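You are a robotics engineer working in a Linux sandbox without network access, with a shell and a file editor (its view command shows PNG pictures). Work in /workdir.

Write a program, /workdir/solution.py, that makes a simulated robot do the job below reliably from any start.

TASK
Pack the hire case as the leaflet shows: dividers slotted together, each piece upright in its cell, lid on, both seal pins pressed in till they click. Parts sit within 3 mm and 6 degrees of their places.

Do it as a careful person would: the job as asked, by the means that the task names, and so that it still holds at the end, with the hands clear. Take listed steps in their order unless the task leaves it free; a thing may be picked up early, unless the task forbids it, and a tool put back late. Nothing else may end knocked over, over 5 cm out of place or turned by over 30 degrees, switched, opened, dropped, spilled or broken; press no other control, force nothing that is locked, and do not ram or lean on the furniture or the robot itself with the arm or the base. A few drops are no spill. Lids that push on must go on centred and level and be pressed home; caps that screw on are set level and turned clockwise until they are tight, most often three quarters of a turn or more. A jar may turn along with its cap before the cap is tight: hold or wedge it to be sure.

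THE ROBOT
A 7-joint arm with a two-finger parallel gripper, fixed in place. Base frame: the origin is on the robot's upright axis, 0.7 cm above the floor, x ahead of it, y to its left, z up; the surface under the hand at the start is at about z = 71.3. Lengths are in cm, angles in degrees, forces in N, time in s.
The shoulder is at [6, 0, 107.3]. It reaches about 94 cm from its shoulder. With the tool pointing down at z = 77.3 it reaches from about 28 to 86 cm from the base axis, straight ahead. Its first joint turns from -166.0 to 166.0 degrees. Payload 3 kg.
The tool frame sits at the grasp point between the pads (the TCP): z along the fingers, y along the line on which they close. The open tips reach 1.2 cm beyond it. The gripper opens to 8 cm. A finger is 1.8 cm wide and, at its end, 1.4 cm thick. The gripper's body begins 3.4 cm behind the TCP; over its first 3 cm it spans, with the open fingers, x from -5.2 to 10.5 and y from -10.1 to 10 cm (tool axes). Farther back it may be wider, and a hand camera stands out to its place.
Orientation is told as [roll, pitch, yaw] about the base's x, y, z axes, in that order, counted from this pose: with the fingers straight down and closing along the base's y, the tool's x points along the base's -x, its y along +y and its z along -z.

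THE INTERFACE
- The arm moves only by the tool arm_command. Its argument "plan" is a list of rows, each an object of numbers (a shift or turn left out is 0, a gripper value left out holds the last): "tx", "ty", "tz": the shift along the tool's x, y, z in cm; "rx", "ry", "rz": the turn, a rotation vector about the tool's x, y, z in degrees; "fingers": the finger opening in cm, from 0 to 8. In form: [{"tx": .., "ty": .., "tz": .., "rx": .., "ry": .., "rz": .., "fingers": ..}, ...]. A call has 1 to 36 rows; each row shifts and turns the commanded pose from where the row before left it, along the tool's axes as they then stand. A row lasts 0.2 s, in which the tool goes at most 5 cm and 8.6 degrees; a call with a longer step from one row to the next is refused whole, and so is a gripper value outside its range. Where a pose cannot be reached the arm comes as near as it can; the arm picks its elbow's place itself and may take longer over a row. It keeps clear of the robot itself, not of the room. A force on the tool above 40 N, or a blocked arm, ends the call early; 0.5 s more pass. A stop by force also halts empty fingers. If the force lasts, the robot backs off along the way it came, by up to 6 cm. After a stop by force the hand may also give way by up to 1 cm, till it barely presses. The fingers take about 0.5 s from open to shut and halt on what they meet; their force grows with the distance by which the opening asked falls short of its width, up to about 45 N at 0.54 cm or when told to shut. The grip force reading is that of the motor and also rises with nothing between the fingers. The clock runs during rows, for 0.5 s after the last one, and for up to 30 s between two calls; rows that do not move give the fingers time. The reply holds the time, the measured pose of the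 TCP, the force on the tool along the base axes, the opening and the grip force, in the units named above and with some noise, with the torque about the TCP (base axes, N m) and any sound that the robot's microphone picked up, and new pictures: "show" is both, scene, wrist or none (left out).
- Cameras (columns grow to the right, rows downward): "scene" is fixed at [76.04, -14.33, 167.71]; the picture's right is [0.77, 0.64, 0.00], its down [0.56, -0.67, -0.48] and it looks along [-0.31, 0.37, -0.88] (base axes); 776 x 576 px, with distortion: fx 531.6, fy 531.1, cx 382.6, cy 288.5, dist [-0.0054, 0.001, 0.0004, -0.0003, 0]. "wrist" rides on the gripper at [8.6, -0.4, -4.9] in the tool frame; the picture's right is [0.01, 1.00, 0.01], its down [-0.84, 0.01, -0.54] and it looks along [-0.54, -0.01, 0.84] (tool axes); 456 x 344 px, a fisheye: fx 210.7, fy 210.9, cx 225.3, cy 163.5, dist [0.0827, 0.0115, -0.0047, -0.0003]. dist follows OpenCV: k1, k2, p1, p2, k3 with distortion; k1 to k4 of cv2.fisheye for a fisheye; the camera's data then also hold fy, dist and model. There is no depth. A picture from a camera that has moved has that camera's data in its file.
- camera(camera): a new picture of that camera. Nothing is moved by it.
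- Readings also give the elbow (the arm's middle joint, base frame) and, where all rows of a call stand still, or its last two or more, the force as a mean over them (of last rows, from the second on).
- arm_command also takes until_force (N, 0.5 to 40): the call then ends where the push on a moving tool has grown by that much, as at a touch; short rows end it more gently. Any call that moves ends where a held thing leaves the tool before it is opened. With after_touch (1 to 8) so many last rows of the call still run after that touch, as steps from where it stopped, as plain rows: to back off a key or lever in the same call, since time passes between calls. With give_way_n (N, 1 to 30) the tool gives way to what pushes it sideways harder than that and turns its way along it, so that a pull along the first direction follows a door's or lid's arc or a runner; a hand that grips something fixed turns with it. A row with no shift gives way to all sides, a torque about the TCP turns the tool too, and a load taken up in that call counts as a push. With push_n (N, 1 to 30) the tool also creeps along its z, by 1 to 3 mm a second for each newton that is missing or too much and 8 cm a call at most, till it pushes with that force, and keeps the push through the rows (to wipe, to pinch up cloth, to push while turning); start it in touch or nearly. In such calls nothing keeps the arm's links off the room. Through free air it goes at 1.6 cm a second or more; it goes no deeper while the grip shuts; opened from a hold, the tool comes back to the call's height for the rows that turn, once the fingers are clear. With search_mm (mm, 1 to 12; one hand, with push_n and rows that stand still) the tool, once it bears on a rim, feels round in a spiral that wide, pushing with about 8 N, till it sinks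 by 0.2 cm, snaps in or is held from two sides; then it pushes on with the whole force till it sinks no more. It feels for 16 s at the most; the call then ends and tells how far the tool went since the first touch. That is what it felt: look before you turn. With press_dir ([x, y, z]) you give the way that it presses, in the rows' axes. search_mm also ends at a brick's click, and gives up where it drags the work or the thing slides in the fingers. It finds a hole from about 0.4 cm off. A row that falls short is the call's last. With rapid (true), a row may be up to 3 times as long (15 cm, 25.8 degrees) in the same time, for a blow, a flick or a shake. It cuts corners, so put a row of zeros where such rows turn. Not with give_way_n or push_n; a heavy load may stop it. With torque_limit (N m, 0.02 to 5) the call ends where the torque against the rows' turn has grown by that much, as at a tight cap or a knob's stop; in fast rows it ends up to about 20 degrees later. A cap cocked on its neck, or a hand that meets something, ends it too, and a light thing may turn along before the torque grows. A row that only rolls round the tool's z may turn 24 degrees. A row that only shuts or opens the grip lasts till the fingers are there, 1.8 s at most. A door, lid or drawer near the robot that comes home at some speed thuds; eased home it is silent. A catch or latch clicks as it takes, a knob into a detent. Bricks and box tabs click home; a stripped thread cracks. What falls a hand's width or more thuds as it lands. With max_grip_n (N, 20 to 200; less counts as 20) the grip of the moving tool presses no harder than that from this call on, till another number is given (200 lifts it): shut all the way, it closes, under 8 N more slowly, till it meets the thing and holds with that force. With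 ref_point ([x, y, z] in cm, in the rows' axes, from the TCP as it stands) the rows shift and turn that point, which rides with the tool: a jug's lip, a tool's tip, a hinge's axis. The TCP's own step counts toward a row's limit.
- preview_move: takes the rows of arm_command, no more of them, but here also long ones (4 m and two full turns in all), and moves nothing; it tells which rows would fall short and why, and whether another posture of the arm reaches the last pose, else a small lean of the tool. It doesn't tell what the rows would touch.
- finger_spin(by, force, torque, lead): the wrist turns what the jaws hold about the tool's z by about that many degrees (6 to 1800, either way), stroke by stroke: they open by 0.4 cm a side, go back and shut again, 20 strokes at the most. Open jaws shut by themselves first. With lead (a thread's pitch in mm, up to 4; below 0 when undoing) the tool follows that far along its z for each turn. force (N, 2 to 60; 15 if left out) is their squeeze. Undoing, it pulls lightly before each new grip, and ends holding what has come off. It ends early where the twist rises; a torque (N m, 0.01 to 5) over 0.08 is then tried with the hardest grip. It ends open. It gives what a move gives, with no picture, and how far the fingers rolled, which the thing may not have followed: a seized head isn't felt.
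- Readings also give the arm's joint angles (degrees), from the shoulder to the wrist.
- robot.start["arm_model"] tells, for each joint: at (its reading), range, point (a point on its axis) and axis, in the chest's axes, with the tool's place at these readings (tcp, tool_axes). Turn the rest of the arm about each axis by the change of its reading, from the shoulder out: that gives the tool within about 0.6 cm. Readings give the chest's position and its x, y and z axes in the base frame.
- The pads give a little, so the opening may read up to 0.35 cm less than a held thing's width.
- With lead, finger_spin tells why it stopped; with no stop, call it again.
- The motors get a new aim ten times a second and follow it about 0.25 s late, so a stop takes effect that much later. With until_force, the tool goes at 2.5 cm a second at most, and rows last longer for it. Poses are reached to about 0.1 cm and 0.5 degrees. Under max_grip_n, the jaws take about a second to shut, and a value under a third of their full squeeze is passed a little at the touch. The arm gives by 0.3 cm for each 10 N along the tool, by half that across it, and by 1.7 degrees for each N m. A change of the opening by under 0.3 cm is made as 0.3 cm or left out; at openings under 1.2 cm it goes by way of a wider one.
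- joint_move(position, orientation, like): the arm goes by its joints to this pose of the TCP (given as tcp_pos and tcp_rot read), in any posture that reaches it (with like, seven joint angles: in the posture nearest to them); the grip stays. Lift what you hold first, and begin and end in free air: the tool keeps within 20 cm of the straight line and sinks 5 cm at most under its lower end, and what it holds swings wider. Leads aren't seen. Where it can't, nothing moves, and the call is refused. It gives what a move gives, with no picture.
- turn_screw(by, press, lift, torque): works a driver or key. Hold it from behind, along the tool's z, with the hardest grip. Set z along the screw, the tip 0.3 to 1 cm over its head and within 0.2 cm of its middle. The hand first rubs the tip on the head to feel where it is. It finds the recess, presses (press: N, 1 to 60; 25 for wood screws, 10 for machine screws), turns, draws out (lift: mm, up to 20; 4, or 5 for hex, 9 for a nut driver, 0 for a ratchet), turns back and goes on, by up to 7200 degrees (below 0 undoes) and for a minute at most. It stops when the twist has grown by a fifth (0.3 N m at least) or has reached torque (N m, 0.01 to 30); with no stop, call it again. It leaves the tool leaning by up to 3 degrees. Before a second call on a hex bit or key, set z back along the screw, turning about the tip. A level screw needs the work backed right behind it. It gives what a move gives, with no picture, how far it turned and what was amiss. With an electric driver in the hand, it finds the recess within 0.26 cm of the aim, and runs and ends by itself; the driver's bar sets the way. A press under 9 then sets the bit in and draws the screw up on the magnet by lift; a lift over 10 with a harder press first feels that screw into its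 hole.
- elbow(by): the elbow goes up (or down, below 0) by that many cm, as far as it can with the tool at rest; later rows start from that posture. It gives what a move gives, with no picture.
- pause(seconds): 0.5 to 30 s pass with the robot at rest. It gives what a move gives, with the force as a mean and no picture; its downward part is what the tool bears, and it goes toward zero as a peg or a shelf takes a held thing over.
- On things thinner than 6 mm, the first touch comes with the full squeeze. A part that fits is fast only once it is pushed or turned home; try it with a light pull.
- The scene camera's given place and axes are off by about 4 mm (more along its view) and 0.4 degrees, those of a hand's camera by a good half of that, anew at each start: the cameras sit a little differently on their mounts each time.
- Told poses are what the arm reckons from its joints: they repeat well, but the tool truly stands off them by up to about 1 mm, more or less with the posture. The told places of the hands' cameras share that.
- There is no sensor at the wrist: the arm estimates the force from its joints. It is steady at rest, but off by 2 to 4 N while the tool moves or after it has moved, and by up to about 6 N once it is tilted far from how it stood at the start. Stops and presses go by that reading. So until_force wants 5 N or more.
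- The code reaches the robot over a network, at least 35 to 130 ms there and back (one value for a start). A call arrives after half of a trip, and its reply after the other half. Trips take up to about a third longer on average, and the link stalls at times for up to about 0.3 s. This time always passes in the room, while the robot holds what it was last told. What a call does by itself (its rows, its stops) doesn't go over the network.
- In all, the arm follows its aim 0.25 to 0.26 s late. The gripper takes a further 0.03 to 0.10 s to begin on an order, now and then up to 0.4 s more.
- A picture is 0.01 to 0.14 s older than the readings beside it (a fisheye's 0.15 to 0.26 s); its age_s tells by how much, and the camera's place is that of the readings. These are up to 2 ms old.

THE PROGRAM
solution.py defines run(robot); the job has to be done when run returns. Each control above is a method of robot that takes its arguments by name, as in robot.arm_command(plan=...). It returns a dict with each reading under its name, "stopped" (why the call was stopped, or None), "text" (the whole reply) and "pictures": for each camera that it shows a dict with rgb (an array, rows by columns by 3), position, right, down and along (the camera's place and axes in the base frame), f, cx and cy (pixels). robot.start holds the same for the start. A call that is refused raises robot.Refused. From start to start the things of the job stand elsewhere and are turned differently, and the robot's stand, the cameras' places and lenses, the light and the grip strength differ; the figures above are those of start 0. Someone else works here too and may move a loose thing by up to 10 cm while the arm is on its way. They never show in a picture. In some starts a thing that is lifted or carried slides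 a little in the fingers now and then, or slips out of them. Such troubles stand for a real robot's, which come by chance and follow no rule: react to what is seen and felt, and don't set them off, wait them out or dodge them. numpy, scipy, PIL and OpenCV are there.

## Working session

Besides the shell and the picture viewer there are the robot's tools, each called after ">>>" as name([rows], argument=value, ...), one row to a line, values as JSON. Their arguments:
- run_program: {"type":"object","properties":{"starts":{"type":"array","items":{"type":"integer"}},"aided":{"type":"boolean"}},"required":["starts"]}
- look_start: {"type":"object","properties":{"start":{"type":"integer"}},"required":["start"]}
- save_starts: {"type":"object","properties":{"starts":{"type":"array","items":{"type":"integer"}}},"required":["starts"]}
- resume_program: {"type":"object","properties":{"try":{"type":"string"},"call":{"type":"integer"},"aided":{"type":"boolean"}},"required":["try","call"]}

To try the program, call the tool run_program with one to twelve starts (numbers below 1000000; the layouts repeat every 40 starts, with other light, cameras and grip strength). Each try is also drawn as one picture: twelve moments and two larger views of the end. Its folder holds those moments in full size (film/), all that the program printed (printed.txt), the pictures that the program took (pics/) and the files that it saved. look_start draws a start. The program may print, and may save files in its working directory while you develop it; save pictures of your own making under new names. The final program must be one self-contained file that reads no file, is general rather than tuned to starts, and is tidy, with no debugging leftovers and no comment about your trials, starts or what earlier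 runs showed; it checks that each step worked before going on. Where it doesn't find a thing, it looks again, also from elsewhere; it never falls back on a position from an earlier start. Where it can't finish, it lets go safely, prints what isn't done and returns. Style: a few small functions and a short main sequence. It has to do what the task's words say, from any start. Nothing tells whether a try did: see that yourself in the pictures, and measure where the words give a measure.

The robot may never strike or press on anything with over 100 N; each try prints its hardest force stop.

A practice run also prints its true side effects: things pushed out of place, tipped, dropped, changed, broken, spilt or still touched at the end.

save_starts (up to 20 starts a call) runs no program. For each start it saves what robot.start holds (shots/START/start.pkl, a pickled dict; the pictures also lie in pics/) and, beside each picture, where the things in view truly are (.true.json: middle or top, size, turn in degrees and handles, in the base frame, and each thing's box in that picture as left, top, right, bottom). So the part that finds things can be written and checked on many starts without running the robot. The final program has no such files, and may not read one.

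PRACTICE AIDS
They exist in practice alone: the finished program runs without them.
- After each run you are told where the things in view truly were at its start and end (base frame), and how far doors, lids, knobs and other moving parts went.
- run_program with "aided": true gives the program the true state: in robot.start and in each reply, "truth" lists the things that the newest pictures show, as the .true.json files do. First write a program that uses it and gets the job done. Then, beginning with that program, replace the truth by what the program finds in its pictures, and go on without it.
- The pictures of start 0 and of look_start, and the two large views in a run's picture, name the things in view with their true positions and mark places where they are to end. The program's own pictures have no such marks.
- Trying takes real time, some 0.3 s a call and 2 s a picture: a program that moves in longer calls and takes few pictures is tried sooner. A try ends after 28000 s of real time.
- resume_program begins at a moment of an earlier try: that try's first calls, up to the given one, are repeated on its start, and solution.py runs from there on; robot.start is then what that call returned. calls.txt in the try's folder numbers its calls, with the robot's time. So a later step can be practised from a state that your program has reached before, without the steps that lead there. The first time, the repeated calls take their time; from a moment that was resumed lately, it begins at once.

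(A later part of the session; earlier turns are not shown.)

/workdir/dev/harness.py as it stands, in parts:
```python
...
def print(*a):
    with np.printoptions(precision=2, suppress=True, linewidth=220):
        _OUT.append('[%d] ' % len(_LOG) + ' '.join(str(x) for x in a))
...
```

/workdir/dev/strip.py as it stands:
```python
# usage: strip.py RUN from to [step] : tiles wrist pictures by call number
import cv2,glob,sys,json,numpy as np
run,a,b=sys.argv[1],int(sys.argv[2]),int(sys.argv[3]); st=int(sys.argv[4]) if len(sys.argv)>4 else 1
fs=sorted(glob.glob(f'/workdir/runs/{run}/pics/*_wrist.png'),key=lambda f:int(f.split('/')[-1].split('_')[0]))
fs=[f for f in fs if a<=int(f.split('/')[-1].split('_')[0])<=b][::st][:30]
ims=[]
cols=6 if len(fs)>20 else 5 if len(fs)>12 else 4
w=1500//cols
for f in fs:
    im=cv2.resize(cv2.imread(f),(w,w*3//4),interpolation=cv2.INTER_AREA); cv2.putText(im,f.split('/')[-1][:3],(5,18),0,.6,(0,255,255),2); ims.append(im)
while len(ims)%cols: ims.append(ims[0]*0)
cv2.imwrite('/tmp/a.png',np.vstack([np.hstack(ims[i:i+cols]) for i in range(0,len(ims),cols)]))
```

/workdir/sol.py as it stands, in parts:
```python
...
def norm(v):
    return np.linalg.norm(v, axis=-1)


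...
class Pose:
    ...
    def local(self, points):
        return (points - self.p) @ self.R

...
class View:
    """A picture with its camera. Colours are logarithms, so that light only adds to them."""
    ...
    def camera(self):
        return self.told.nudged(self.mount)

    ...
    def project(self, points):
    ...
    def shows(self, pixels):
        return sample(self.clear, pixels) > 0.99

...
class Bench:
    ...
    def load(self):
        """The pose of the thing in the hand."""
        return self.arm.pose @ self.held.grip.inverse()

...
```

View /tmp/a.png

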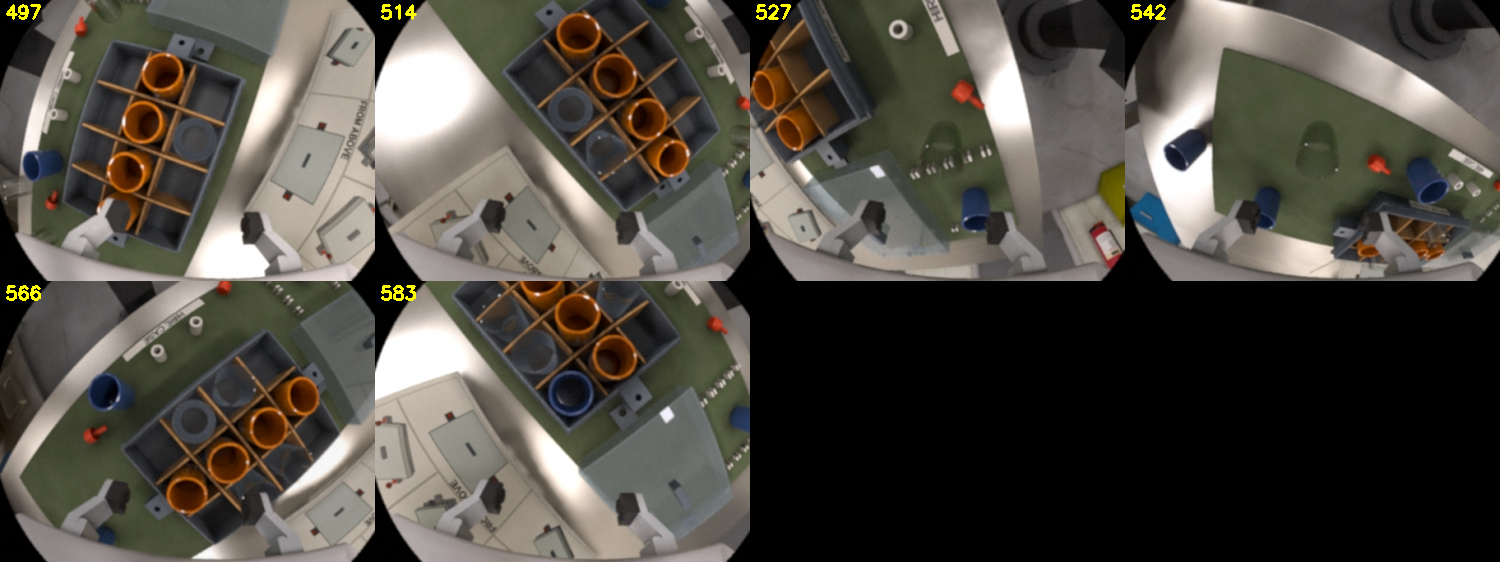

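```bash
cd /workdir && rm -f /tmp/a.png; cat > dev/watch.py <<'E'
# usage: watch.py RUN from to x y z [half] [step]: crops of wrist pictures round a point
import sys; sys.path.insert(0,'/workdir')
import cv2,glob,json,numpy as np
from sol import *
run,a,b=sys.argv[1],int(sys.argv[2]),int(sys.argv[3]); P=np.array(sys.argv[4:7],float); half=float(sys.argv[7]) if len(sys.argv)>7 else 12; st=int(sys.argv[8]) if len(sys.argv)>8 else 1
fs=sorted(glob.glob(f'/workdir/runs/{run}/pics/*_wrist.png'),key=lambda f:int(f.split('/')[-1].split('_')[0]))
ims=[]
for f in fs:
    n=int(f.split('/')[-1].split('_')[0])
    if not a<=n<=b: continue
    d=json.load(open(f[:-4]+'.json')); d['rgb']=cv2.imread(f)[...,::-1].copy(); v=View(d)
    q=v.project(P)
    if not v.shows(q) or v.camera.local(P)[2]<3: continue
    w=min(half*d['f']/norm(v.camera.p-P),200); k=214/(2*w)
    im=cv2.warpAffine(d['rgb'][...,::-1],np.array([[k,0,-k*(q[0]-w)],[0,k,-k*(q[1]-w)]]),(214,214),flags=cv2.INTER_CUBIC)
    cv2.putText(im,str(n),(5,18),0,.6,(0,0,255),2); ims.append(im)
print(len(ims)); ims=ims[::st][:35]; cols=7
while len(ims)%cols: ims.append(ims[0]*0)
cv2.imwrite('/tmp/a.png',np.vstack([np.hstack(ims[i:i+cols]) for i in range(0,len(ims),cols)]))
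E
python3 dev/watch.py 052_start142 200 660 87 27 74 16 3
```

```text
90
```

View /tmp/a.png

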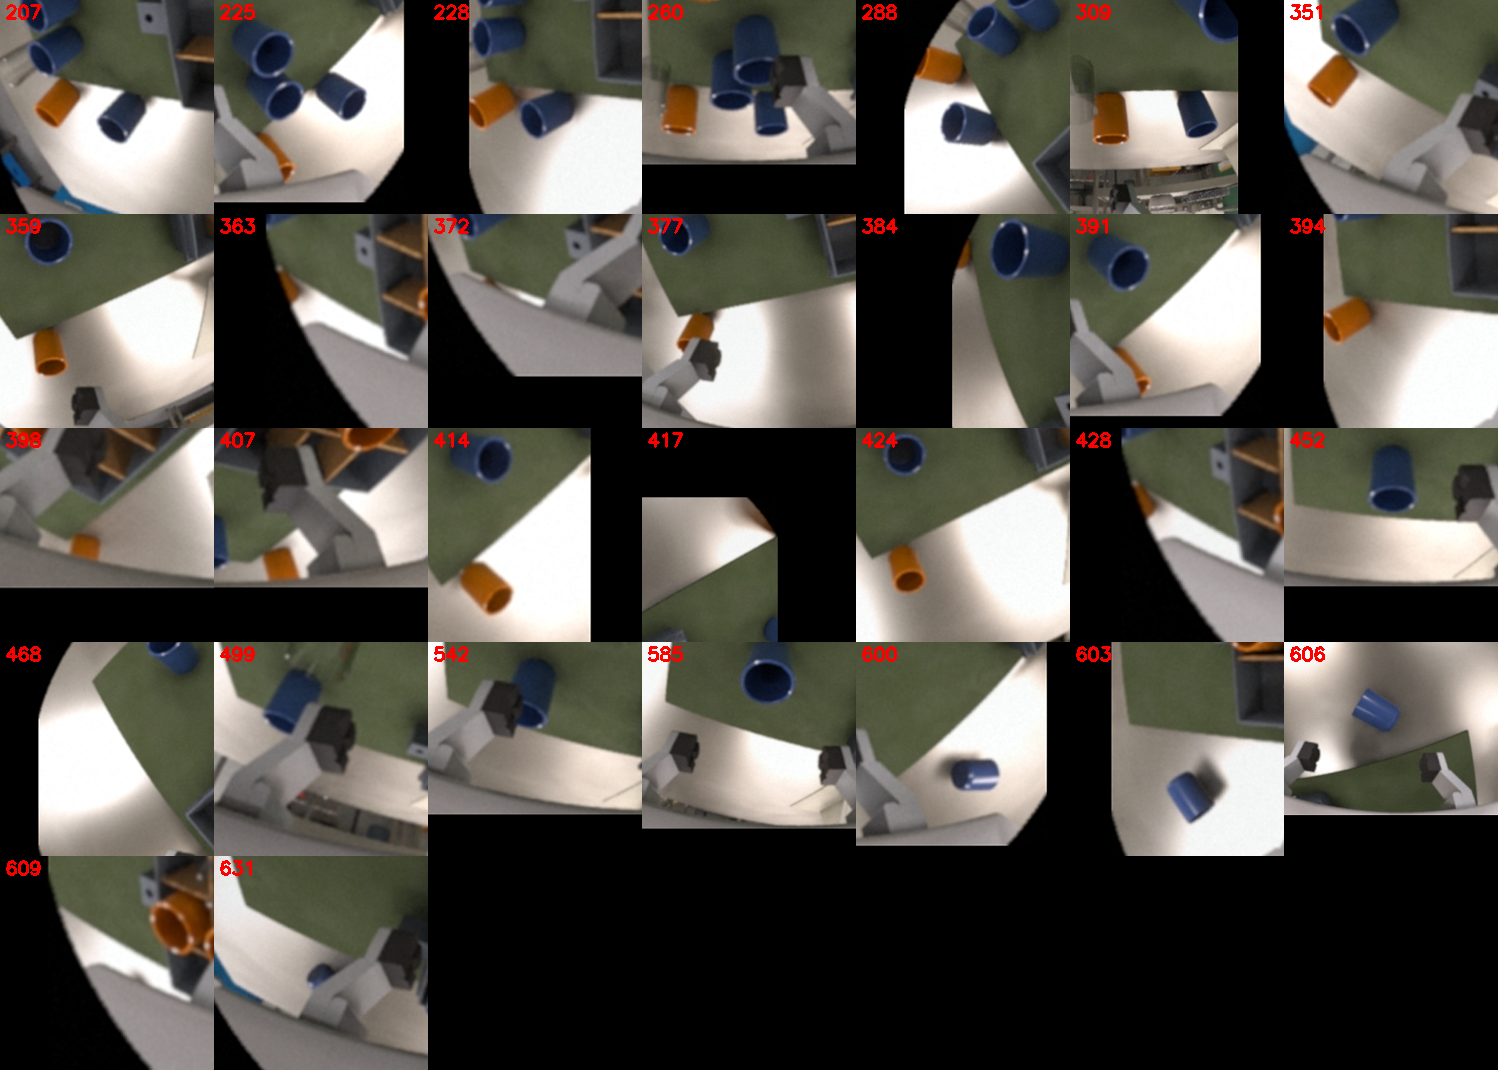

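```bash
cd /workdir && sed -n 584,604p runs/052_start142/calls.txt | awk '{print $1,$2,$4}' | tr '\n' ';'; echo; ls runs/052_start142/pics | grep "^\(58\|59\|60\).*png" | tr '\n' ' '; cat src/j_pins.py | sed -n 1,200p; cp -r src src_v052; echo "LIMIT=262" > dev/_lim.py; dev/mk.sh dev/_lim.py dev/harness.py
```

```text
584 1562.4 arm_command;585 1565.2 arm_command;586 1566.8 arm_command;587 1568.7 arm_command;588 1570.6 arm_command;589 1572.2 arm_command;590 1573.7 arm_command;591 1576.3 arm_command;592 1577.2 arm_command;593 1579.6 arm_command;594 1583.7 arm_command;595 1586.3 arm_command;596 1588.9 arm_command;597 1591.5 arm_command;598 1593.9 arm_command;599 1596.3 arm_command;600 1598.9 arm_command;601 1616.7 arm_command;602 1619.9 arm_command;603 1622.3 arm_command;604 1625.9 arm_command;
583_wrist.png 585_wrist.png 595_wrist.png 596_wrist.png 597_wrist.png 599_wrist.png 600_wrist.png 601_wrist.png 602_wrist.png 603_wrist.png 604_wrist.png 605_wrist.png 606_wrist.png 607_wrist.png 608_wrist.png 609_wrist.png 

# ---------------------------------------------------------------- step 5: the pins

TAB_TOP = LUG[2] + TAB_THICKNESS
PIN_SPOTS = ((-8, -17), (14, -17), (-30, -17), (-8, 10), (16, 8), (36, 6), (36, -17), (-30, 6))


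def slant_grasp(pin, scale, slack=3.0):
    """The grasp of a lying pin with the hand leaning over its head, so that it can be stood on its tip."""
    return Grasp(pin, side_grip(0.6, 1.1, 0, 50), 2 * scale * HEAD_RADIUS, slack, 0, pin)


def moving_grasps(pin, scale):
    """Grasps of a lying pin from all sides, each centred on what comes between the pads."""
    points = pin(np.vstack(pin_solids(scale) + [ring(SHANK_RADIUS, z, 6) for z in np.arange(-2, 0, 0.3)]))
    head = pin([0, 0, 0.6])
    for aside, pitch in product(range(0, 360, 15), range(-24, 45, 4)):
        yaw = heading(pin.R[:, 2]) + aside
        x, y, _ = Pose(head, turn(yaw * Z)).local(points).T
        low, high = np.percentile(y[np.abs(x) < FINGER_WIDTH / 2 + 0.2], [0, 100])
        middle = head + (low + high) / 2 * towards(yaw + 90)
        pose = Pose(middle + min(0.5 + abs(pitch) / 150, 0.7) * Z, hand(yaw, pitch))
        cost = 2 + abs(wrap(aside, 90)) / 20 + abs(wrap(aside, 180)) / 60 + abs(pitch) / 20
        for slack, rise in ((1.6, 0), (0.8, 0), (1.6, 0.45)):
            yield Grasp(pin, pin.inverse() @ pose.shifted(rise * Z), high - low, slack, cost + 4 * rise, pin)


def tipping_grasps(pin, scale):
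    """Grasps of a pin that stands on its head. Their frame lies flat once the pin is sure to fall on its side."""
    tilted = Pose(0.45 * X, turn(-20 * Y))
    holds = [(side_grip(0.3, -0.1, 0, -45), HEAD_RADIUS, 2), (side_grip(0.2, -2.3, 180, 76), SHANK_RADIUS, 3)]
    for yaw, (grip, radius, cost) in product(range(0, 360, 15), holds):
        frame = pin.nudged([0, 0, 0, 0, 0, yaw]) @ tilted.inverse()
        yield Grasp(frame, tilted @ grip, 2 * scale * radius, 1.6, cost, pin)


def pin_grasps(bench, pin):
    if lean(pin) > 150:
        return list(tipping_grasps(pin, bench.scale))
    lies_flat = abs(lean(pin) - 90) < 2 and not -1.2 < past_mat(pin.p, bench.mat, bench.scale) < 4.5
    slanting = [slant_grasp(pin, bench.scale, slack) for slack in (3.0, 1.6) if lies_flat]
    return slanting + list(moving_grasps(pin, bench.scale))


def examine_pin(bench, head):
    """The pose of the pin whose head is near the point, from two close views, or None."""
    views = [bench.look_at(head, 18, yaw, 14) for yaw in (-20, 100)]
    spots = red_spots(views, head + grid(*[np.arange(-4, 4, 0.2)] * 2))
    if not len(spots):
        return None
    head = min(spots, key=lambda spot: norm(spot - head))
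    fit = fit_pin(views, bench.ground(head), abs(past_mat(head, bench.mat, bench.scale)) < 3, bench.scale)
    print("pin", bench.case.local(fit.pose.p), round(wrap(heading(fit.pose.R[:, 2]) - bench.case.yaw)), round(lean(fit.pose)), round(fit.support, 2))  #D
    return fit.pose if fit.support > 0.58 else None


def pin_hints(bench):
    """Red spots on the table, first where pins were last, and on top of the lid."""
    around = grid(*[np.arange(-17, 17, 0.25)] * 2)
    for spot in [pin.p for pin in bench.pins] + [bench.at(x, y, 1).p for x, y in PIN_SPOTS]:
        spots = red_spots([bench.look_at(spot, 26)], spot + around)
        x, y, z = bench.case.local(spots).T
        yield from spots[(outside(x, y, bench.scale * LUG) > 0.5) | (z > RIM[2])][:4]
    if bench.lid:
        top = bench.lid([0, 0, bench.scale * LID[2] + 1])
        spots = red_spots([bench.look_at(top, 26)], top + around)
        yield from spots[outside(*bench.lid.local(spots).T[:2], bench.scale * LID) < 0][:4]


def survey_pins(bench, count):
    """Looks round until it has found that many loose pins."""
    pins = []
    for head in pin_hints(bench):
        if all(norm(head - pin.p) > 2.5 for pin in pins) and (pin := examine_pin(bench, head)):
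            pins.append(pin)
        if len(pins) == count:
            break
    bench.pins = pins


def pick_pin(bench, grasp):
    """Closes on a pin after a look whether it is still there."""
    pin = grasp.thing
    view = bench.look_from(within_reach(grasp.pose.shifted(8 * Z)), fingers=grasp.opening)
    fit = refine([view], pin, pin_model(bench.scale), (0.3, 0.3) if lean(pin) > 150 else (0, 0.3, 0.3, 5), (5, 3, 2))
    print("  grasp", grasp.grip.p, polar(grasp.pose).round(), round(grasp.width, 1), grasp.slack, round(grasp.cost, 1), "relook", pin.local(fit.pose.p), round(fit.support, 2))  #D
    if fit.support < 0.4:
        raise Trouble("the pin has moved")
    bench.take(replace(grasp, frame=fit.pose @ pin.inverse() @ grasp.frame))
    bench.pins = [other for other in bench.pins if other is not pin]
    bench.draw_in(SHANK_LENGTH)


def secure_pins(bench):
    """Moves the pins that a jolt may roll off the mat's edge, and those that the packed case would shut off."""
    level = lying(bench.scale * Z, 0)
    for pin in list(bench.pins):
        if abs(past_mat(pin([0, 0, 0.5]), bench.mat, bench.scale)) < 0.7 or bench.case.local(pin.p)[1] > RIM[1]:
            survey_store(bench)
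            with suppress(Trouble):
                pick_pin(bench, bench.choose(moving_grasps(pin, bench.scale), 0.6, -0.5))
                bench.pins.append(bench.put_aside([slant_grasp(level, bench.scale), replace(bench.held, frame=level)]))
            bench.let_go()


def take_pin(bench, count):
    """Gets one of that many pins into the slanting hand, first laying it elsewhere where there is no room for that."""
    for _ in range(5):
        survey_pins(bench, count)
        if not bench.pins:
            raise Trouble("no loose pin is to be seen")
        grasp = bench.choose([grasp for pin in bench.pins for grasp in pin_grasps(bench, pin)], 0.6, -0.5)
        pick_pin(bench, grasp)
        if grasp.cost == 0:
            return bench.lift()
        laid = bench.put_aside([slant_grasp(lying(bench.scale * Z, 0), bench.scale)])
        bench.pins, count = [laid], 1
    raise Trouble("the pin doesn't stay where it is laid")


def track_lid(bench):
    """Updates the closed case's pose where its lid shows that it has moved."""
    place = bench.at(0, 0, LEDGE[2])
    views = [bench.look_at(bench.case([0, 0, 6]), distance, yaw) for distance, yaw in ((22, 90), (26, 0))]
    guesses = [place, find_lid(views, place.p, bench.scale).pose]
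    fit = best_fit(views, guesses, lid_model(bench.scale), LID_DOUBT, (5, 3, 2))
    print("  lid at", place.local(fit.pose.p), round(wrap(fit.pose.yaw - place.yaw, 180), 2), round(fit.support, 2))  #D
    if fit.support < 0.45:
        raise Trouble("the closed case isn't to be seen")
    shift, yaw = flat(place.local(fit.pose.p)), wrap(fit.pose.yaw - place.yaw, 180)
    if norm(shift) > 0.16 or abs(yaw) > 0.6:
        bench.case, bench.lid = bench.case.nudged([*shift, 0, 0, yaw]), fit.pose


def bring_pin(bench, side):
    """Stands a pin in the hole of a tab, with the hand leaning away from the case."""
    track_lid(bench)
    take_pin(bench, 2 if side < 0 else 1)
    seats = [(bench.at(side * HOLE_X, 0, TAB_TOP + 1, 90 - 90 * side + by), abs(by) / 30) for by in range(-60, 61, 15)]
    put = bench.choose([replace(bench.held, frame=seat, slack=0, cost=cost) for seat, cost in seats], 0.3)
    bench.go(put.pose.shifted(8 * Z))
    if not bench.seat(put.frame, 0.45):
        raise Trouble("the pin doesn't go into its hole")
    bench.release(2)


def straighten_pin(bench, pin, seat):
    """Takes a cocked pin by its head, eases it and brings the head over the hole."""
    grip = min((Pose(HEAD_HEIGHT * 0.8 * Z, hand(yaw)) for yaw in (0, 180)), key=lambda grip: strain(pin @ grip))
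    grasp = Grasp(pin, grip, 2 * bench.scale * HEAD_RADIUS, 2.0)
    bench.go(grasp.pose.shifted(5 * Z), fingers=grasp.opening)
    bench.take(grasp)
    bench.arm.feel(bench.arm.aim.shifted(flat(seat.p - pin.p) + 0.3 * Z), 12, 0.15)
    bench.arm.sink(1.0, 12, 0.15)
    print("  straightened", seat.local(bench.load().p), bench.arm.reply.get("heard"))  #D
    bench.release(grasp.slack)


def pin_is_in(bench, side):
    """Looks whether a pin stands in the tab, and presses it home."""
    for jammed in (False, True, True):
        seat = bench.at(side * HOLE_X, 0, TAB_TOP, 90 - 90 * side)
        views = [bench.look_along(seat.nudged([0, 0, 0, 0, 0, 180 - aside * side]), 16, 25)
                 for aside in (20, -50)[:1 + jammed]]
        guesses = [seat.shifted(z * Z) for z in (0, 0.7, 1.4)]
        fit = best_fit(views, guesses, head_model(bench.scale), (0.2, 0.2, 0.4), (5, 3, 2))
        print("  seen", seat.local(fit.pose.p), round(fit.support, 2))  #D
        if fit.support < 0.5:
            return False
        if jammed:
            straighten_pin(bench, fit.pose, seat)
        left, sound = bench.press(seat.shifted(bench.scale * HEAD_HEIGHT * Z), max(seat.local(fit.pose.p)[2], 0.8), 30)
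        if "snap" in sound or "click" in sound or left < 0.15:
            return left > -0.6
        track_lid(bench)
    raise Trouble("the pin doesn't click home")


def seal_case(bench):
    for side in (-1, 1):
        persist(bench, bring_pin, pin_is_in, side)
```

>>> run_program(starts=[145], aided=true)

```text
start 145: the program ran to its end; ended at 806 s after 262 calls; force stops 0; side effects: hc votive1 is still touched; picture: runs/053_start145/film.png
truly, at the start (base frame, cm): long divider middle [27.9, 50.0, 74.7], turned 129.0 degrees; long divider middle [30.0, 51.7, 74.7], turned 129.0 degrees; short divider middle [20.9, 43.9, 74.7], turned 125.0 degrees; short divider middle [23.8, 46.7, 74.7], turned 129.0 degrees; short divider middle [25.9, 48.4, 74.7], turned 129.0 degrees; shot glass middle [62.3, 9.2, 75.7], turned -14.0 degrees; shot glass middle [64.5, -7.5, 75.7], turned -69.0 degrees; shot glass middle [49.9, 14.8, 75.7], turned 155.0 degrees; shot glass middle [41.6, 20.4, 75.7], turned -24.0 degrees; votive glass middle [80.7, -1.3, 75.4], turned -59.0 degrees; votive glass middle [72.3, 13.4, 75.6], turned 104.0 degrees; votive glass middle [79.4, 28.0, 75.4], turned -1.0 degrees; votive glass middle [87.5, 6.8, 75.6], turned 149.0 degrees; sauce pot middle [76.9, 4.7, 75.5], turned 46.0 degrees; sauce pot middle [73.9, -7.4, 75.2], turned -21.0 degrees; sauce pot middle [56.6, 3.6, 75.5], turned 169.0 degrees
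truly, at the end (base frame, cm): long divider middle [54.4, 31.3, 75.0], turned 129.0 degrees; long divider middle [59.1, 35.2, 75.0], turned 129.0 degrees; short divider middle [56.7, 33.3, 75.0], turned 39.0 degrees; short divider middle [52.9, 38.0, 75.0], turned 39.0 degrees; short divider middle [60.6, 28.5, 75.0], turned 39.0 degrees; shot glass middle [62.3, 9.2, 75.7], turned -14.0 degrees; shot glass middle [64.5, -7.5, 75.7], turned -69.0 degrees; shot glass middle [49.9, 14.8, 75.7], turned 155.0 degrees; shot glass middle [41.6, 20.4, 75.7], turned -24.0 degrees; votive glass middle [80.7, -1.3, 75.4], turned -59.0 degrees; votive glass middle [72.2, 13.4, 75.6], turned 104.0 degrees; votive glass middle [79.4, 28.0, 75.4], turned -1.0 degrees; votive glass middle [87.5, 6.8, 75.6], turned 149.0 degrees; sauce pot middle [76.9, 4.7, 75.5], turned 46.0 degrees; sauce pot middle [73.9, -7.4, 75.2], turned -21.0 degrees; sauce pot middle [56.6, 3.6, 75.5], turned 169.0 degrees
^^^^^^^^^^^^^^^^^^^^^^^^^^^^^^^^^^
  File "solution.py", line 355, in grip
    self._command("arm_command", plan=rows)
    ~~~~~~~~~~~~~^^^^^^^^^^^^^^^^^^^^^^^^^^
  File "solution.py", line 322, in _command
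    self._read(getattr(self.robot, name)(**arguments))
               ~~~~~~~~~~~~~~~~~~~~~~~~~^^^^^^^^^^^^^
  File "solution.py", line 2436, in call
    if len(_LOG) > LIMIT: raise RuntimeError("call limit")
                          ^^^^^^^^^^^^^^^^^^^^^^^^^^^^^^^^
RuntimeError: call limit

cpu 75 calls 263 pics 150
```

```bash
cd /workdir && ls -d src_v052 runs/053* && head -32 runs/053_start145/out.txt | cut -c1-260; echo; sed -n 1,232p runs/052_start145/calls.txt | awk '{d=$2-p; p=$2; printf "%s:%.0f ", $1, d}'; echo; ls runs/052_start145/pics | grep "wrist.png" | cut -d_ -f1 | sort -n | awk '$1<235' | tr '\n' ' '
```

```text
runs/053_start145
src_v052
[9] case [56.64 33.39 72.71] 1.0184714991005055 0.8854166666666666 [ 0.09  0.06 -0.05 -0.   -0.03 -0.21]
[22]   examined shot glass [  0.71 -19.96] 0 0.36 [(0, 51, 0.39), (180, -39, 0.25), (92, 164, 0.26)]
[22] cups [('vo', 25.3, -0.3, 0, 0.69), ('vo', 40.1, 7.4, 0, 0.65), ('vo', 18.4, 13.7, 12, 0.65), ('vo', 41.3, -2.8, 14, 0.64), ('sa', 23.2, -18.6, 0, 0.75), ('sa', 35.2, -2.2, 0, 0.7), ('sa', 42.2, -12.0, 9, 0.67), ('sa', 35.7, 10.9, 0, 0.67), ('sh', 36.8, -1
[32] pin [17.44 -7.01  1.02] 179 90 0.88
[44] pin [ 2.11 11.69  1.24] -179 91 0.86
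[46] lid [-29.08   2.76  -0.14] 0 0.9 0.72
[51] store [-29.08   2.76  -0.14] [(23.4, -30.9, -9.2, 0.0), (23.4, -31.0, -11.8, 0.0), (17.4, -31.0, -14.5, 0.0), (17.4, -31.0, -17.1, 0.0), (17.4, -30.7, -21.1, 0.0)] 5
[53]   grasp [ 0.49  0.   -0.38] [32. 73. 74.  8.  0. -0.] 3.9 1.6 3.5 relook [ 0.   -0.13  0.02] 0.46
[57]   drawn in [-1.7   2.66  0.6 ]
[61]   aside [-15.2  -15.48   1.02] [ 50.  46.  74. -12.   1.   0.]
[66]   down [ 0.21  0.02 -0.06] [-0.12 -0.34  0.1 ] 3.84
[73] floor -0.010063287707296809 [0.1, 0.6, 1.8]
[74] case [56.62 33.39 72.7 ] 1.0153614826870325 0.8886971527178602 [ 0.17  0.02  0.04 -0.05 -0.17 -0.12] mat [-2.89 -4.34  0.  ] leaflet [ 7.03 21.6  -0.59]
[76] lid [-29.12   2.71  -0.15] 0 0.9 0.83
[81] store [-29.12   2.71  -0.15] [(23.4, -30.9, -9.3, 0.0), (23.4, -30.9, -11.9, 0.0), (17.4, -31.0, -14.5, 0.0), (17.4, -31.0, -17.2, 0.0), (17.4, -30.7, -21.2, 0.0)] 5
[84] divider 23.4 grasp [1.53 0.   3.31] 1.0 relook [ 0.01 -0.01  0.  ] 0.97
[99]   down [ 0.14 -0.01 -0.02] [ 0.   0.  -0.1] 0.3
[103]   track [0.11 0.06 0.  ] -0.04 0.85
[103]   seen [-0.04 -0.06  0.05] [-0.   -0.08  0.1 ] 0.95
[105] lid [-29.16   2.66  -0.17] 0 1.0 0.83
[110] store [-29.16   2.66  -0.17] [(23.4, -31.0, -12.0, 0.0), (17.4, -31.0, -14.6, 0.0), (17.4, -31.0, -17.3, 0.0), (17.4, -30.7, -21.3, 0.0)] 4
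[113] divider 23.4 grasp [-1.53  0.    3.31] 1.0 relook [ 0.   -0.02  0.  ] 0.94
[128]   down [ 0.02  0.03 -0.05] [-0.1   0.3   0.05] 0.3
[132]   seen [-0.08  0.01  0.04] [-0.   -0.1   0.05] 0.94
[134] lid [-29.21   2.75  -0.18] 0 1.0 0.85
[139] store [-29.21   2.75  -0.18] [(17.4, -31.1, -14.5, 0.0), (17.4, -31.1, -17.1, 0.0), (17.4, -30.8, -21.1, 0.0)] 3
[142] divider 17.4 grasp [0.   0.   3.31] 1.6 relook [ 0.07 -0.09  0.  ] 1.0
[157]   down [-0.   -0.03 -0.03] [-0.2   0.1  -0.27] 0.3
[161]   seen [ 0.05  0.   -0.02] [ 0.   -0.2  -0.03] 1.0
[163] lid [-29.24   2.76  -0.16] 0 1.1 0.86
[168] store [-29.24   2.76  -0.16] [(17.4, -31.1, -14.5, 0.0), (17.4, -31.2, -17.1, 0.0)] 2
[171] divider 17.4 grasp [0.   0.   3.31] 1.0 relook [ 0.01 -0.05  0.  ] 1.0

1:0 2:3 3:3 4:3 5:4 6:4 7:4 8:4 9:5 10:8 11:1 12:6 13:3 14:3 15:3 16:2 17:2 18:3 19:9 20:4 21:4 22:7 23:4 24:4 25:8 26:4 27:4 28:8 29:4 30:4 31:16 32:4 33:4 34:8 35:4 36:4 37:8 38:4 39:4 40:8 41:4 42:4 43:8 44:4 45:4 46:7 47:4 48:4 49:8 50:4 51:4 52:7 53:2 54:2 55:2 56:3 57:3 58:10 59:4 60:4 61:7 62:4 63:4 64:8 65:4 66:4 67:8 68:4 69:4 70:23 71:4 72:4 73:8 74:4 75:4 76:8 77:4 78:4 79:8 80:4 81:4 82:8 83:4 84:4 85:7 86:4 87:4 88:8 89:4 90:4 91:8 92:4 93:4 94:4 95:2 96:2 97:2 98:2 99:2 100:2 101:2 102:2 103:3 104:3 105:3 106:5 107:3 108:6 109:6 110:6 111:6 112:6 113:6 114:3 115:6 116:4 117:3 118:6 119:6 120:6 121:6 122:6 123:6 124:6 125:5 126:3 127:6 128:4 129:3 130:3 131:2 132:5 133:2 134:2 135:3 136:4 137:3 138:2 139:3 140:0 141:1 142:2 143:1 144:0 145:2 146:4 147:4 148:2 149:2 150:2 151:2 152:2 153:1 154:3 155:3 156:2 157:2 158:5 159:4 160:4 161:2 162:5 163:2 164:2 165:4 166:5 167:2 168:2 169:2 170:2 171:2 172:0 173:2 174:4 175:1 176:1 177:2 178:2 179:1 180:2 181:1 182:4 183:2 184:2 185:5 186:2 187:5 188:4 189:4 190:2 191:5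 192:2 193:2 194:2 195:5 196:2 197:2 198:2 199:2 200:2 201:0 202:2 203:4 204:1 205:1 206:2 207:2 208:1 209:2 210:1 211:4 212:2 213:2 214:5 215:2 216:5 217:4 218:4 219:2 220:5 221:2 222:2 223:2 224:5 225:2 226:2 227:2 228:2 229:3 230:0 231:2 232:4 
000 002 003 005 006 008 009 011 012 016 017 019 020 022 023 025 026 028 030 031 033 035 036 038 040 041 043 045 046 048 050 051 053 054 056 057 059 060 061 063 064 065 067 068 069 071 072 073 075 076 077 079 080 081 082 083 084 086 087 088 090 091 092 094 095 096 098 099 100 102 103 104 105 107 108 109 110 112 113 114 115 117 118 119 120 121 123 124 125 126 128 129 130 131 132 133 134 135 136 137 139 140 141 142 143 144 145 146 148 149 150 151 152 153 155 156 157 158 159 160 162 163 164 165 166 167 169 170 171 172 173 174 175 177 201 202 203 204 205 206 207 209 210 218 229 230 231 233 234 
```

```bash
cd /workdir && cat src/f_case.py; sed -n 1,135p src/d_parts.py
```

```text
# ---------------------------------------------------------------- step 1: the table

MOUNT_DOUBT = (0.2, 0.2, 0.3, 0.3, 0.3, 0.3)


def locate_mat(bench):
    """Finds the mat in the scene camera's picture or, failing that, in views from the hand."""
    arm = bench.arm
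    scene = View(arm.robot.camera(camera="scene")["pictures"]["scene"])
    views = [scene]
    for azimuth in (60, 20, -20, -60):
        bench.mat = spot_mat(views, ROUGH_WORK_HEIGHT)
        if bench.mat:
            return scene
        high = from_polar([azimuth, 50, ROUGH_WORK_HEIGHT + 40, 0, 0, 0])
        arm.follow(arm.route(high, high.p[2]) + [high] * 2, show="wrist")
        views.append(arm.view())
    raise Trouble("the mat isn't to be seen")


def fit_case(views, near):
    """The case's pose and scale, or None. A good fit also sets the hand camera's mount right."""
    for rise in (0, 1.5, -1.5):
        guess = spot_case(views, near.shifted(rise * Z))
        fit = refine(views, guess, case_model(1), (1, 1, 2, 0, 0, 3, 0.04, *MOUNT_DOUBT), (8, 8, 5, 3, 2))
        print("case", fit.pose.p, fit.growth, fit.support, views[0].mount)  #D
        if fit.support > 0.6:
            return fit
        views[0].mount[:] = 0
    return None


def measure_case(bench):
    """Measures the case from all sides, and the mat and the leaflet with it. Returns the views of the case."""
    scene = locate_mat(bench)
    for aside in (0, -20, 10):
        views = [bench.look_at(bench.mat.p, 40, aside, 12)]
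        rough = spot_case(views, bench.mat)
        behind = [scene, *views] + [bench.look_at(bench.mat([12 * side, 26, 8]), 40, 25 * side, 40) for side in (1, -1)]
        bench.leaflet = find_leaflet(behind, bench.mat)
        for distance, yaw, slant in ((27, -90, 5), (24, 0, 20), (27, 90, 5), (24, 170, 20)):
            views.append(bench.look_at(rough([0, 0, 4]), distance, yaw + aside, slant))
        if fit := fit_case(views, rough):
            bench.case, bench.scale = fit.pose, fit.growth
            bench.mat = fit_mat(views, bench.mat, bench.case, bench.scale)
            bench.leaflet = find_leaflet(behind, bench.mat)
            return views + [bench.look_at(fit.pose([13 * side, 0, 4]), 15, -90 * side) for side in (-1, 1)]
        bench.mat = spot_mat([scene, *views], ROUGH_WORK_HEIGHT) or bench.mat
    raise Trouble("the case isn't to be seen")


def locate_lid(bench):
    """Looks for the lid where it was last, behind the dividers and on the case. Returns the views that show it."""
    spots = [bench.store([x, y, 0]) for x, y in ((-2, 18), (-10, 26), (6, 8))] + [bench.at(0, 0, LEDGE[2]).p]
    for spot in ([bench.lid.p] if bench.lid else []) + spots:
        views = [bench.look_at(spot + 4 * Z, distance, yaw) for distance, yaw in ((32, 70), (26, 0))]
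        fit = find_lid(views, spot, bench.scale)
        print("lid", bench.case.local(fit.pose.p), round(wrap(fit.pose.yaw - bench.case.yaw, 180)), round(lean(fit.pose), 1), round(fit.support, 2))  #D
        if fit.support > 0.5:
            bench.lid = fit.pose
            return views
    raise Trouble("the lid isn't to be seen")


def feel_floor(bench):
    """Touches the case's floor. Returns how much higher it is than it looked."""
    arm = bench.arm
    bench.go(Pose(bench.case([0, 0, 8]), hand(outward(bench.case.p))), fingers=0)
    if arm.sink(5.5, step=0.5) or not arm.sink(2.5, step=0.12):
        raise Trouble("the case's floor isn't where it seemed to be")
    rise = arm.pose.p[2] - TIP - FLOOR - bench.case.p[2]
    print("floor", rise, arm.reply["ft_force"])  #D
    arm.shift(7 * Z, 1.5)
    return rise


def study_table(bench):
    """Finds everything on the table, and sets the measures right by a touch once nothing can roll off."""
    views = measure_case(bench)
    survey_table(bench)
    secure_pins(bench)
    rise = feel_floor(bench) * Z
    doubt = (0.3, 0.3, 0, 0, 0, 1, 0.01, *MOUNT_DOUBT)
    fit = refine(views, bench.case.shifted(rise), case_model(bench.scale), doubt, (3, 2, 2))
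    bench.case, bench.mat, bench.scale = fit.pose, bench.mat.shifted(rise), bench.scale * fit.growth
    print("case", bench.case.p, bench.scale, fit.support, bench.arm.mount, "mat", bench.case.local(bench.mat.p), "leaflet", bench.case.local(bench.leaflet.p))  #D
    _pk.dump((bench.case.p, bench.case.R, bench.scale, bench.arm.mount), open("cal.pkl", "wb")); _pk.dump((bench.mat.p, bench.mat.R, bench.leaflet.p, bench.leaflet.R), open("cal2.pkl", "wb"))  #D


# ---------------------------------------------------------------- finding dividers, lid and pins

LONG, SHORT, DIVIDER_HEIGHT = 23.4, 17.4, 3.85
CLIP_X, CLIP_HEIGHT = 7.0, 1.3
LID = np.array([12.62, 9.6, 3.75])
HANDLE = np.array([2.55, 0.6, 5.95])
TAB_THICKNESS, TAB_HOLE_RADIUS = 0.6, 0.5
HEAD_RADIUS, HEAD_HEIGHT, SHANK_RADIUS, SHANK_LENGTH = 1.03, 1.55, 0.39, 2.3


@dataclass(eq=False)
class Divider:
    length: float
    pose: Pose          # at the middle of its lower edge, with x along it
    fallen: bool = False


def divider_model(length, scale):
    x, z = scale * length / 2, scale * DIVIDER_HEIGHT
    top = edges_along([[-x, 0, z], [x, 0, z]], 0.5)
    ends = both_ends(edges_along([[x, -0.06, z], [x, 0.06, z]], 0.04))
    return lambda view, pose: [(top, stripe(TAN, WALL)), (ends, more(TAN))]


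def divider_solid(length, scale):
    return scale * box_corners((-length / 2, length / 2), (-WALL / 2, WALL / 2), (0, DIVIDER_HEIGHT))


def face_points(length, scale, count=89):
    """Points spread evenly over a divider's face."""
    share = (np.arange(count) + 0.5) / count
    return scale * np.c_[length * (share - 0.5), 0 * share, DIVIDER_HEIGHT * (share * count * 0.618 % 1)]


def brownness(view):
    """1 where the picture shows the dividers' board, -1 where it shows something else, 0 where it can't tell."""
    warmth = np.log(np.exp(view.colour) - 6) @ np.float32([1, -0.8, -0.2])
    warmth -= np.percentile(warmth[view.clear > 0], 60)
    return np.clip((warmth - 0.18) / 0.08, -1, 1) * (warmth < 0.9) * view.clear


def shows_board(views, divider, scale):
    """Whether the views show board all along a divider's face."""
    quarters = divider.pose(face_points(divider.length, scale, 144)).reshape(4, -1, 3)
    seen = np.hstack([sample(brownness(view), view.project(quarters)) for view in views])
    return np.all(np.sum(seen > 0.3, 1) > 0.76 * np.maximum(np.sum(np.abs(seen) > 0.3, 1), 36))


def streaks(view, points):
    """A plan view of thin, bright, brown lines."""
    tan, pixels = view.colour @ TAN, view.project(points)
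    dimmed = np.minimum(tan, np.percentile(tan[view.clear > 0], 30) + cv2.blur(brownness(view), (3, 3)) + 1)
    image = cv2.GaussianBlur(sample(cv2.blur(dimmed, (3, 3)), pixels), (0, 0), 0.6)
    return np.ma.array(np.tanh(thin_lines(image) / 0.35), mask=~view.shows(pixels))


def best_line(points, area):
    """The level line with the most points on it, as a pose."""
    bins = np.arange(-30, 30, 0.1)
    frames = [area.nudged([0, 0, 0, 0, 0, yaw]) for yaw in np.arange(-90, 90, 0.5)]
    votes = np.array([np.histogram(frame.local(points)[:, 1], len(bins), (-30.05, 29.95))[0] for frame in frames])
    row, column = np.unravel_index(ndimage.gaussian_filter1d(votes * 1.0, 1).argmax(), votes.shape)
    return frames[row].nudged([0, bins[column], 0, 0, 0, 0])


def find_dividers(views, area, xs, ys, scale, rests):
    """The upright dividers in a range round a pose, by their top edges. Either end rests at one of some heights."""
    points = area(grid(np.arange(*xs, 0.1), np.arange(*ys, 0.1), scale * DIVIDER_HEIGHT))
    image = np.ma.stack([streaks(view, points) for view in views]).mean(0).filled(0)
    bright = points[(image > 0.15) & (image > 1.2 * cv2.blur(image, (7, 7)))]
    seats = [((a + b) / 2, heading([2 * CLIP_X, a - b])) for a, b in product(rests, repeat=2)]
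    for _ in range(8):
        line = best_line(bright, area)
        x, y, _ = line.local(bright).T
        run = np.sort(x[np.abs(y) < 0.2])
        run = max(np.split(run, np.nonzero(np.diff(run) > 1.3)[0] + 1), key=len)
        bright = bright[np.abs(y) > 0.7]
        for length in (LONG, SHORT) * int(len(run) > 70 and np.ptp(run) > 0.7 * SHORT):
            middles = np.linspace(run[0] + scale * length / 2, run[-1] - scale * length / 2, 3)[[1, 0, 2]]
            guesses = [line.nudged([x, 0, z, 0, tilt, 0]) for z, tilt in seats for x in middles]
            fit = best_fit(views, guesses, divider_model(length, scale), (1, 0.3, 0, 0, 0, 1), (5, 3, 2))
            if fit.support > 0.48 and shows_board(views, Divider(length, fit.pose), scale):
                yield Divider(length, fit.pose)
                break


def unexplained(view, dividers, scale):
    """The brownness of a picture without the board that belongs to the known dividers."""
    brown, mask = brownness(view), np.ones_like(view.clear)
    for divider in dividers:
        for x in (np.arange(8) - 3.5) * divider.length / 8:
            view.blot(mask, divider.pose(divider_solid(divider.length / 8, scale) + scale * x * X))
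    return np.minimum(brown, cv2.erode(mask, np.ones((7, 7))))


def spot_fallen(views, area, known, scale):
    """Roughly where a divider lies that isn't one of the known ones, or None."""
    def shape(x, y):
        out = outside(x, y, (scale * SHORT / 2, 1.0))
        return np.where(out < 0, 1.0, -0.05 * (out < 2))

    points = grid(np.arange(-30, 15, 0.4), np.arange(-14, 36, 0.4), 3.0)
    images = [sample(unexplained(view, known, scale).clip(0), view.project(area(points))) for view in views]
    score, pose = match_shape(np.sort(images, 0)[-2], points, shape, 12, range(0, 180, 3))
    if score > 0.15: print("  stray score", round(float(score), 2))  #D
    return area @ pose if score > 0.25 else None


def slot_contrast(views, pose, length, scale):
    """How plainly the slots show: in a long divider's upper half, or in a short one's lower half."""
    xs, zs = ((-CELL, 0, CELL), np.arange(2.5, 3.6, 0.2)) if length == LONG else ((-3, 3), np.arange(0.3, 1.4, 0.2))
    points = pose(scale * grid(np.add.outer(xs, np.arange(-0.9, 1, 0.1)).ravel(), zs)[..., [0, 2, 1]])
    strips = [sample(view.colour, view.project(points)).reshape(len(zs), len(xs), -1, 3) for view in views]
    return np.sum(np.std(np.median(strips, 1), 2))


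def fit_fallen(views, middle, known, scale):
    """The divider, in any attitude, that covers the most unexplained board and the least else, and lies low."""
    browns = [cv2.blur(unexplained(view, known, scale), (3, 3)) for view in views]
    down = -scale * DIVIDER_HEIGHT / 2 * Z

    def attitudes(steps):
        return middle(steps[..., :3]), middle.R @ Rotation.from_euler("xyz", steps[..., 3:], degrees=True).as_matrix()

    def cover(length, steps):
        places, axes = attitudes(steps)
        points, total = places[:, None] + (face_points(length, scale) + down) @ axes.transpose(0, 2, 1), 0
        for view, brown in zip(views, browns):
            rays = (points - view.camera.p) @ axes
            areas = length * np.abs(rays) @ [0, DIVIDER_HEIGHT, WALL / 2] / norm(rays) ** 3
            total = total + np.sum(areas * sample(brown, view.project(points)), 1)
        return total * (1 - 0.03 * steps[:, 2])
```

```bash
cd /workdir; rm -f /tmp/a.png; python3 dev/watch.py 052_start145 140 240 74 35 74 17 1
```

```text
26
```

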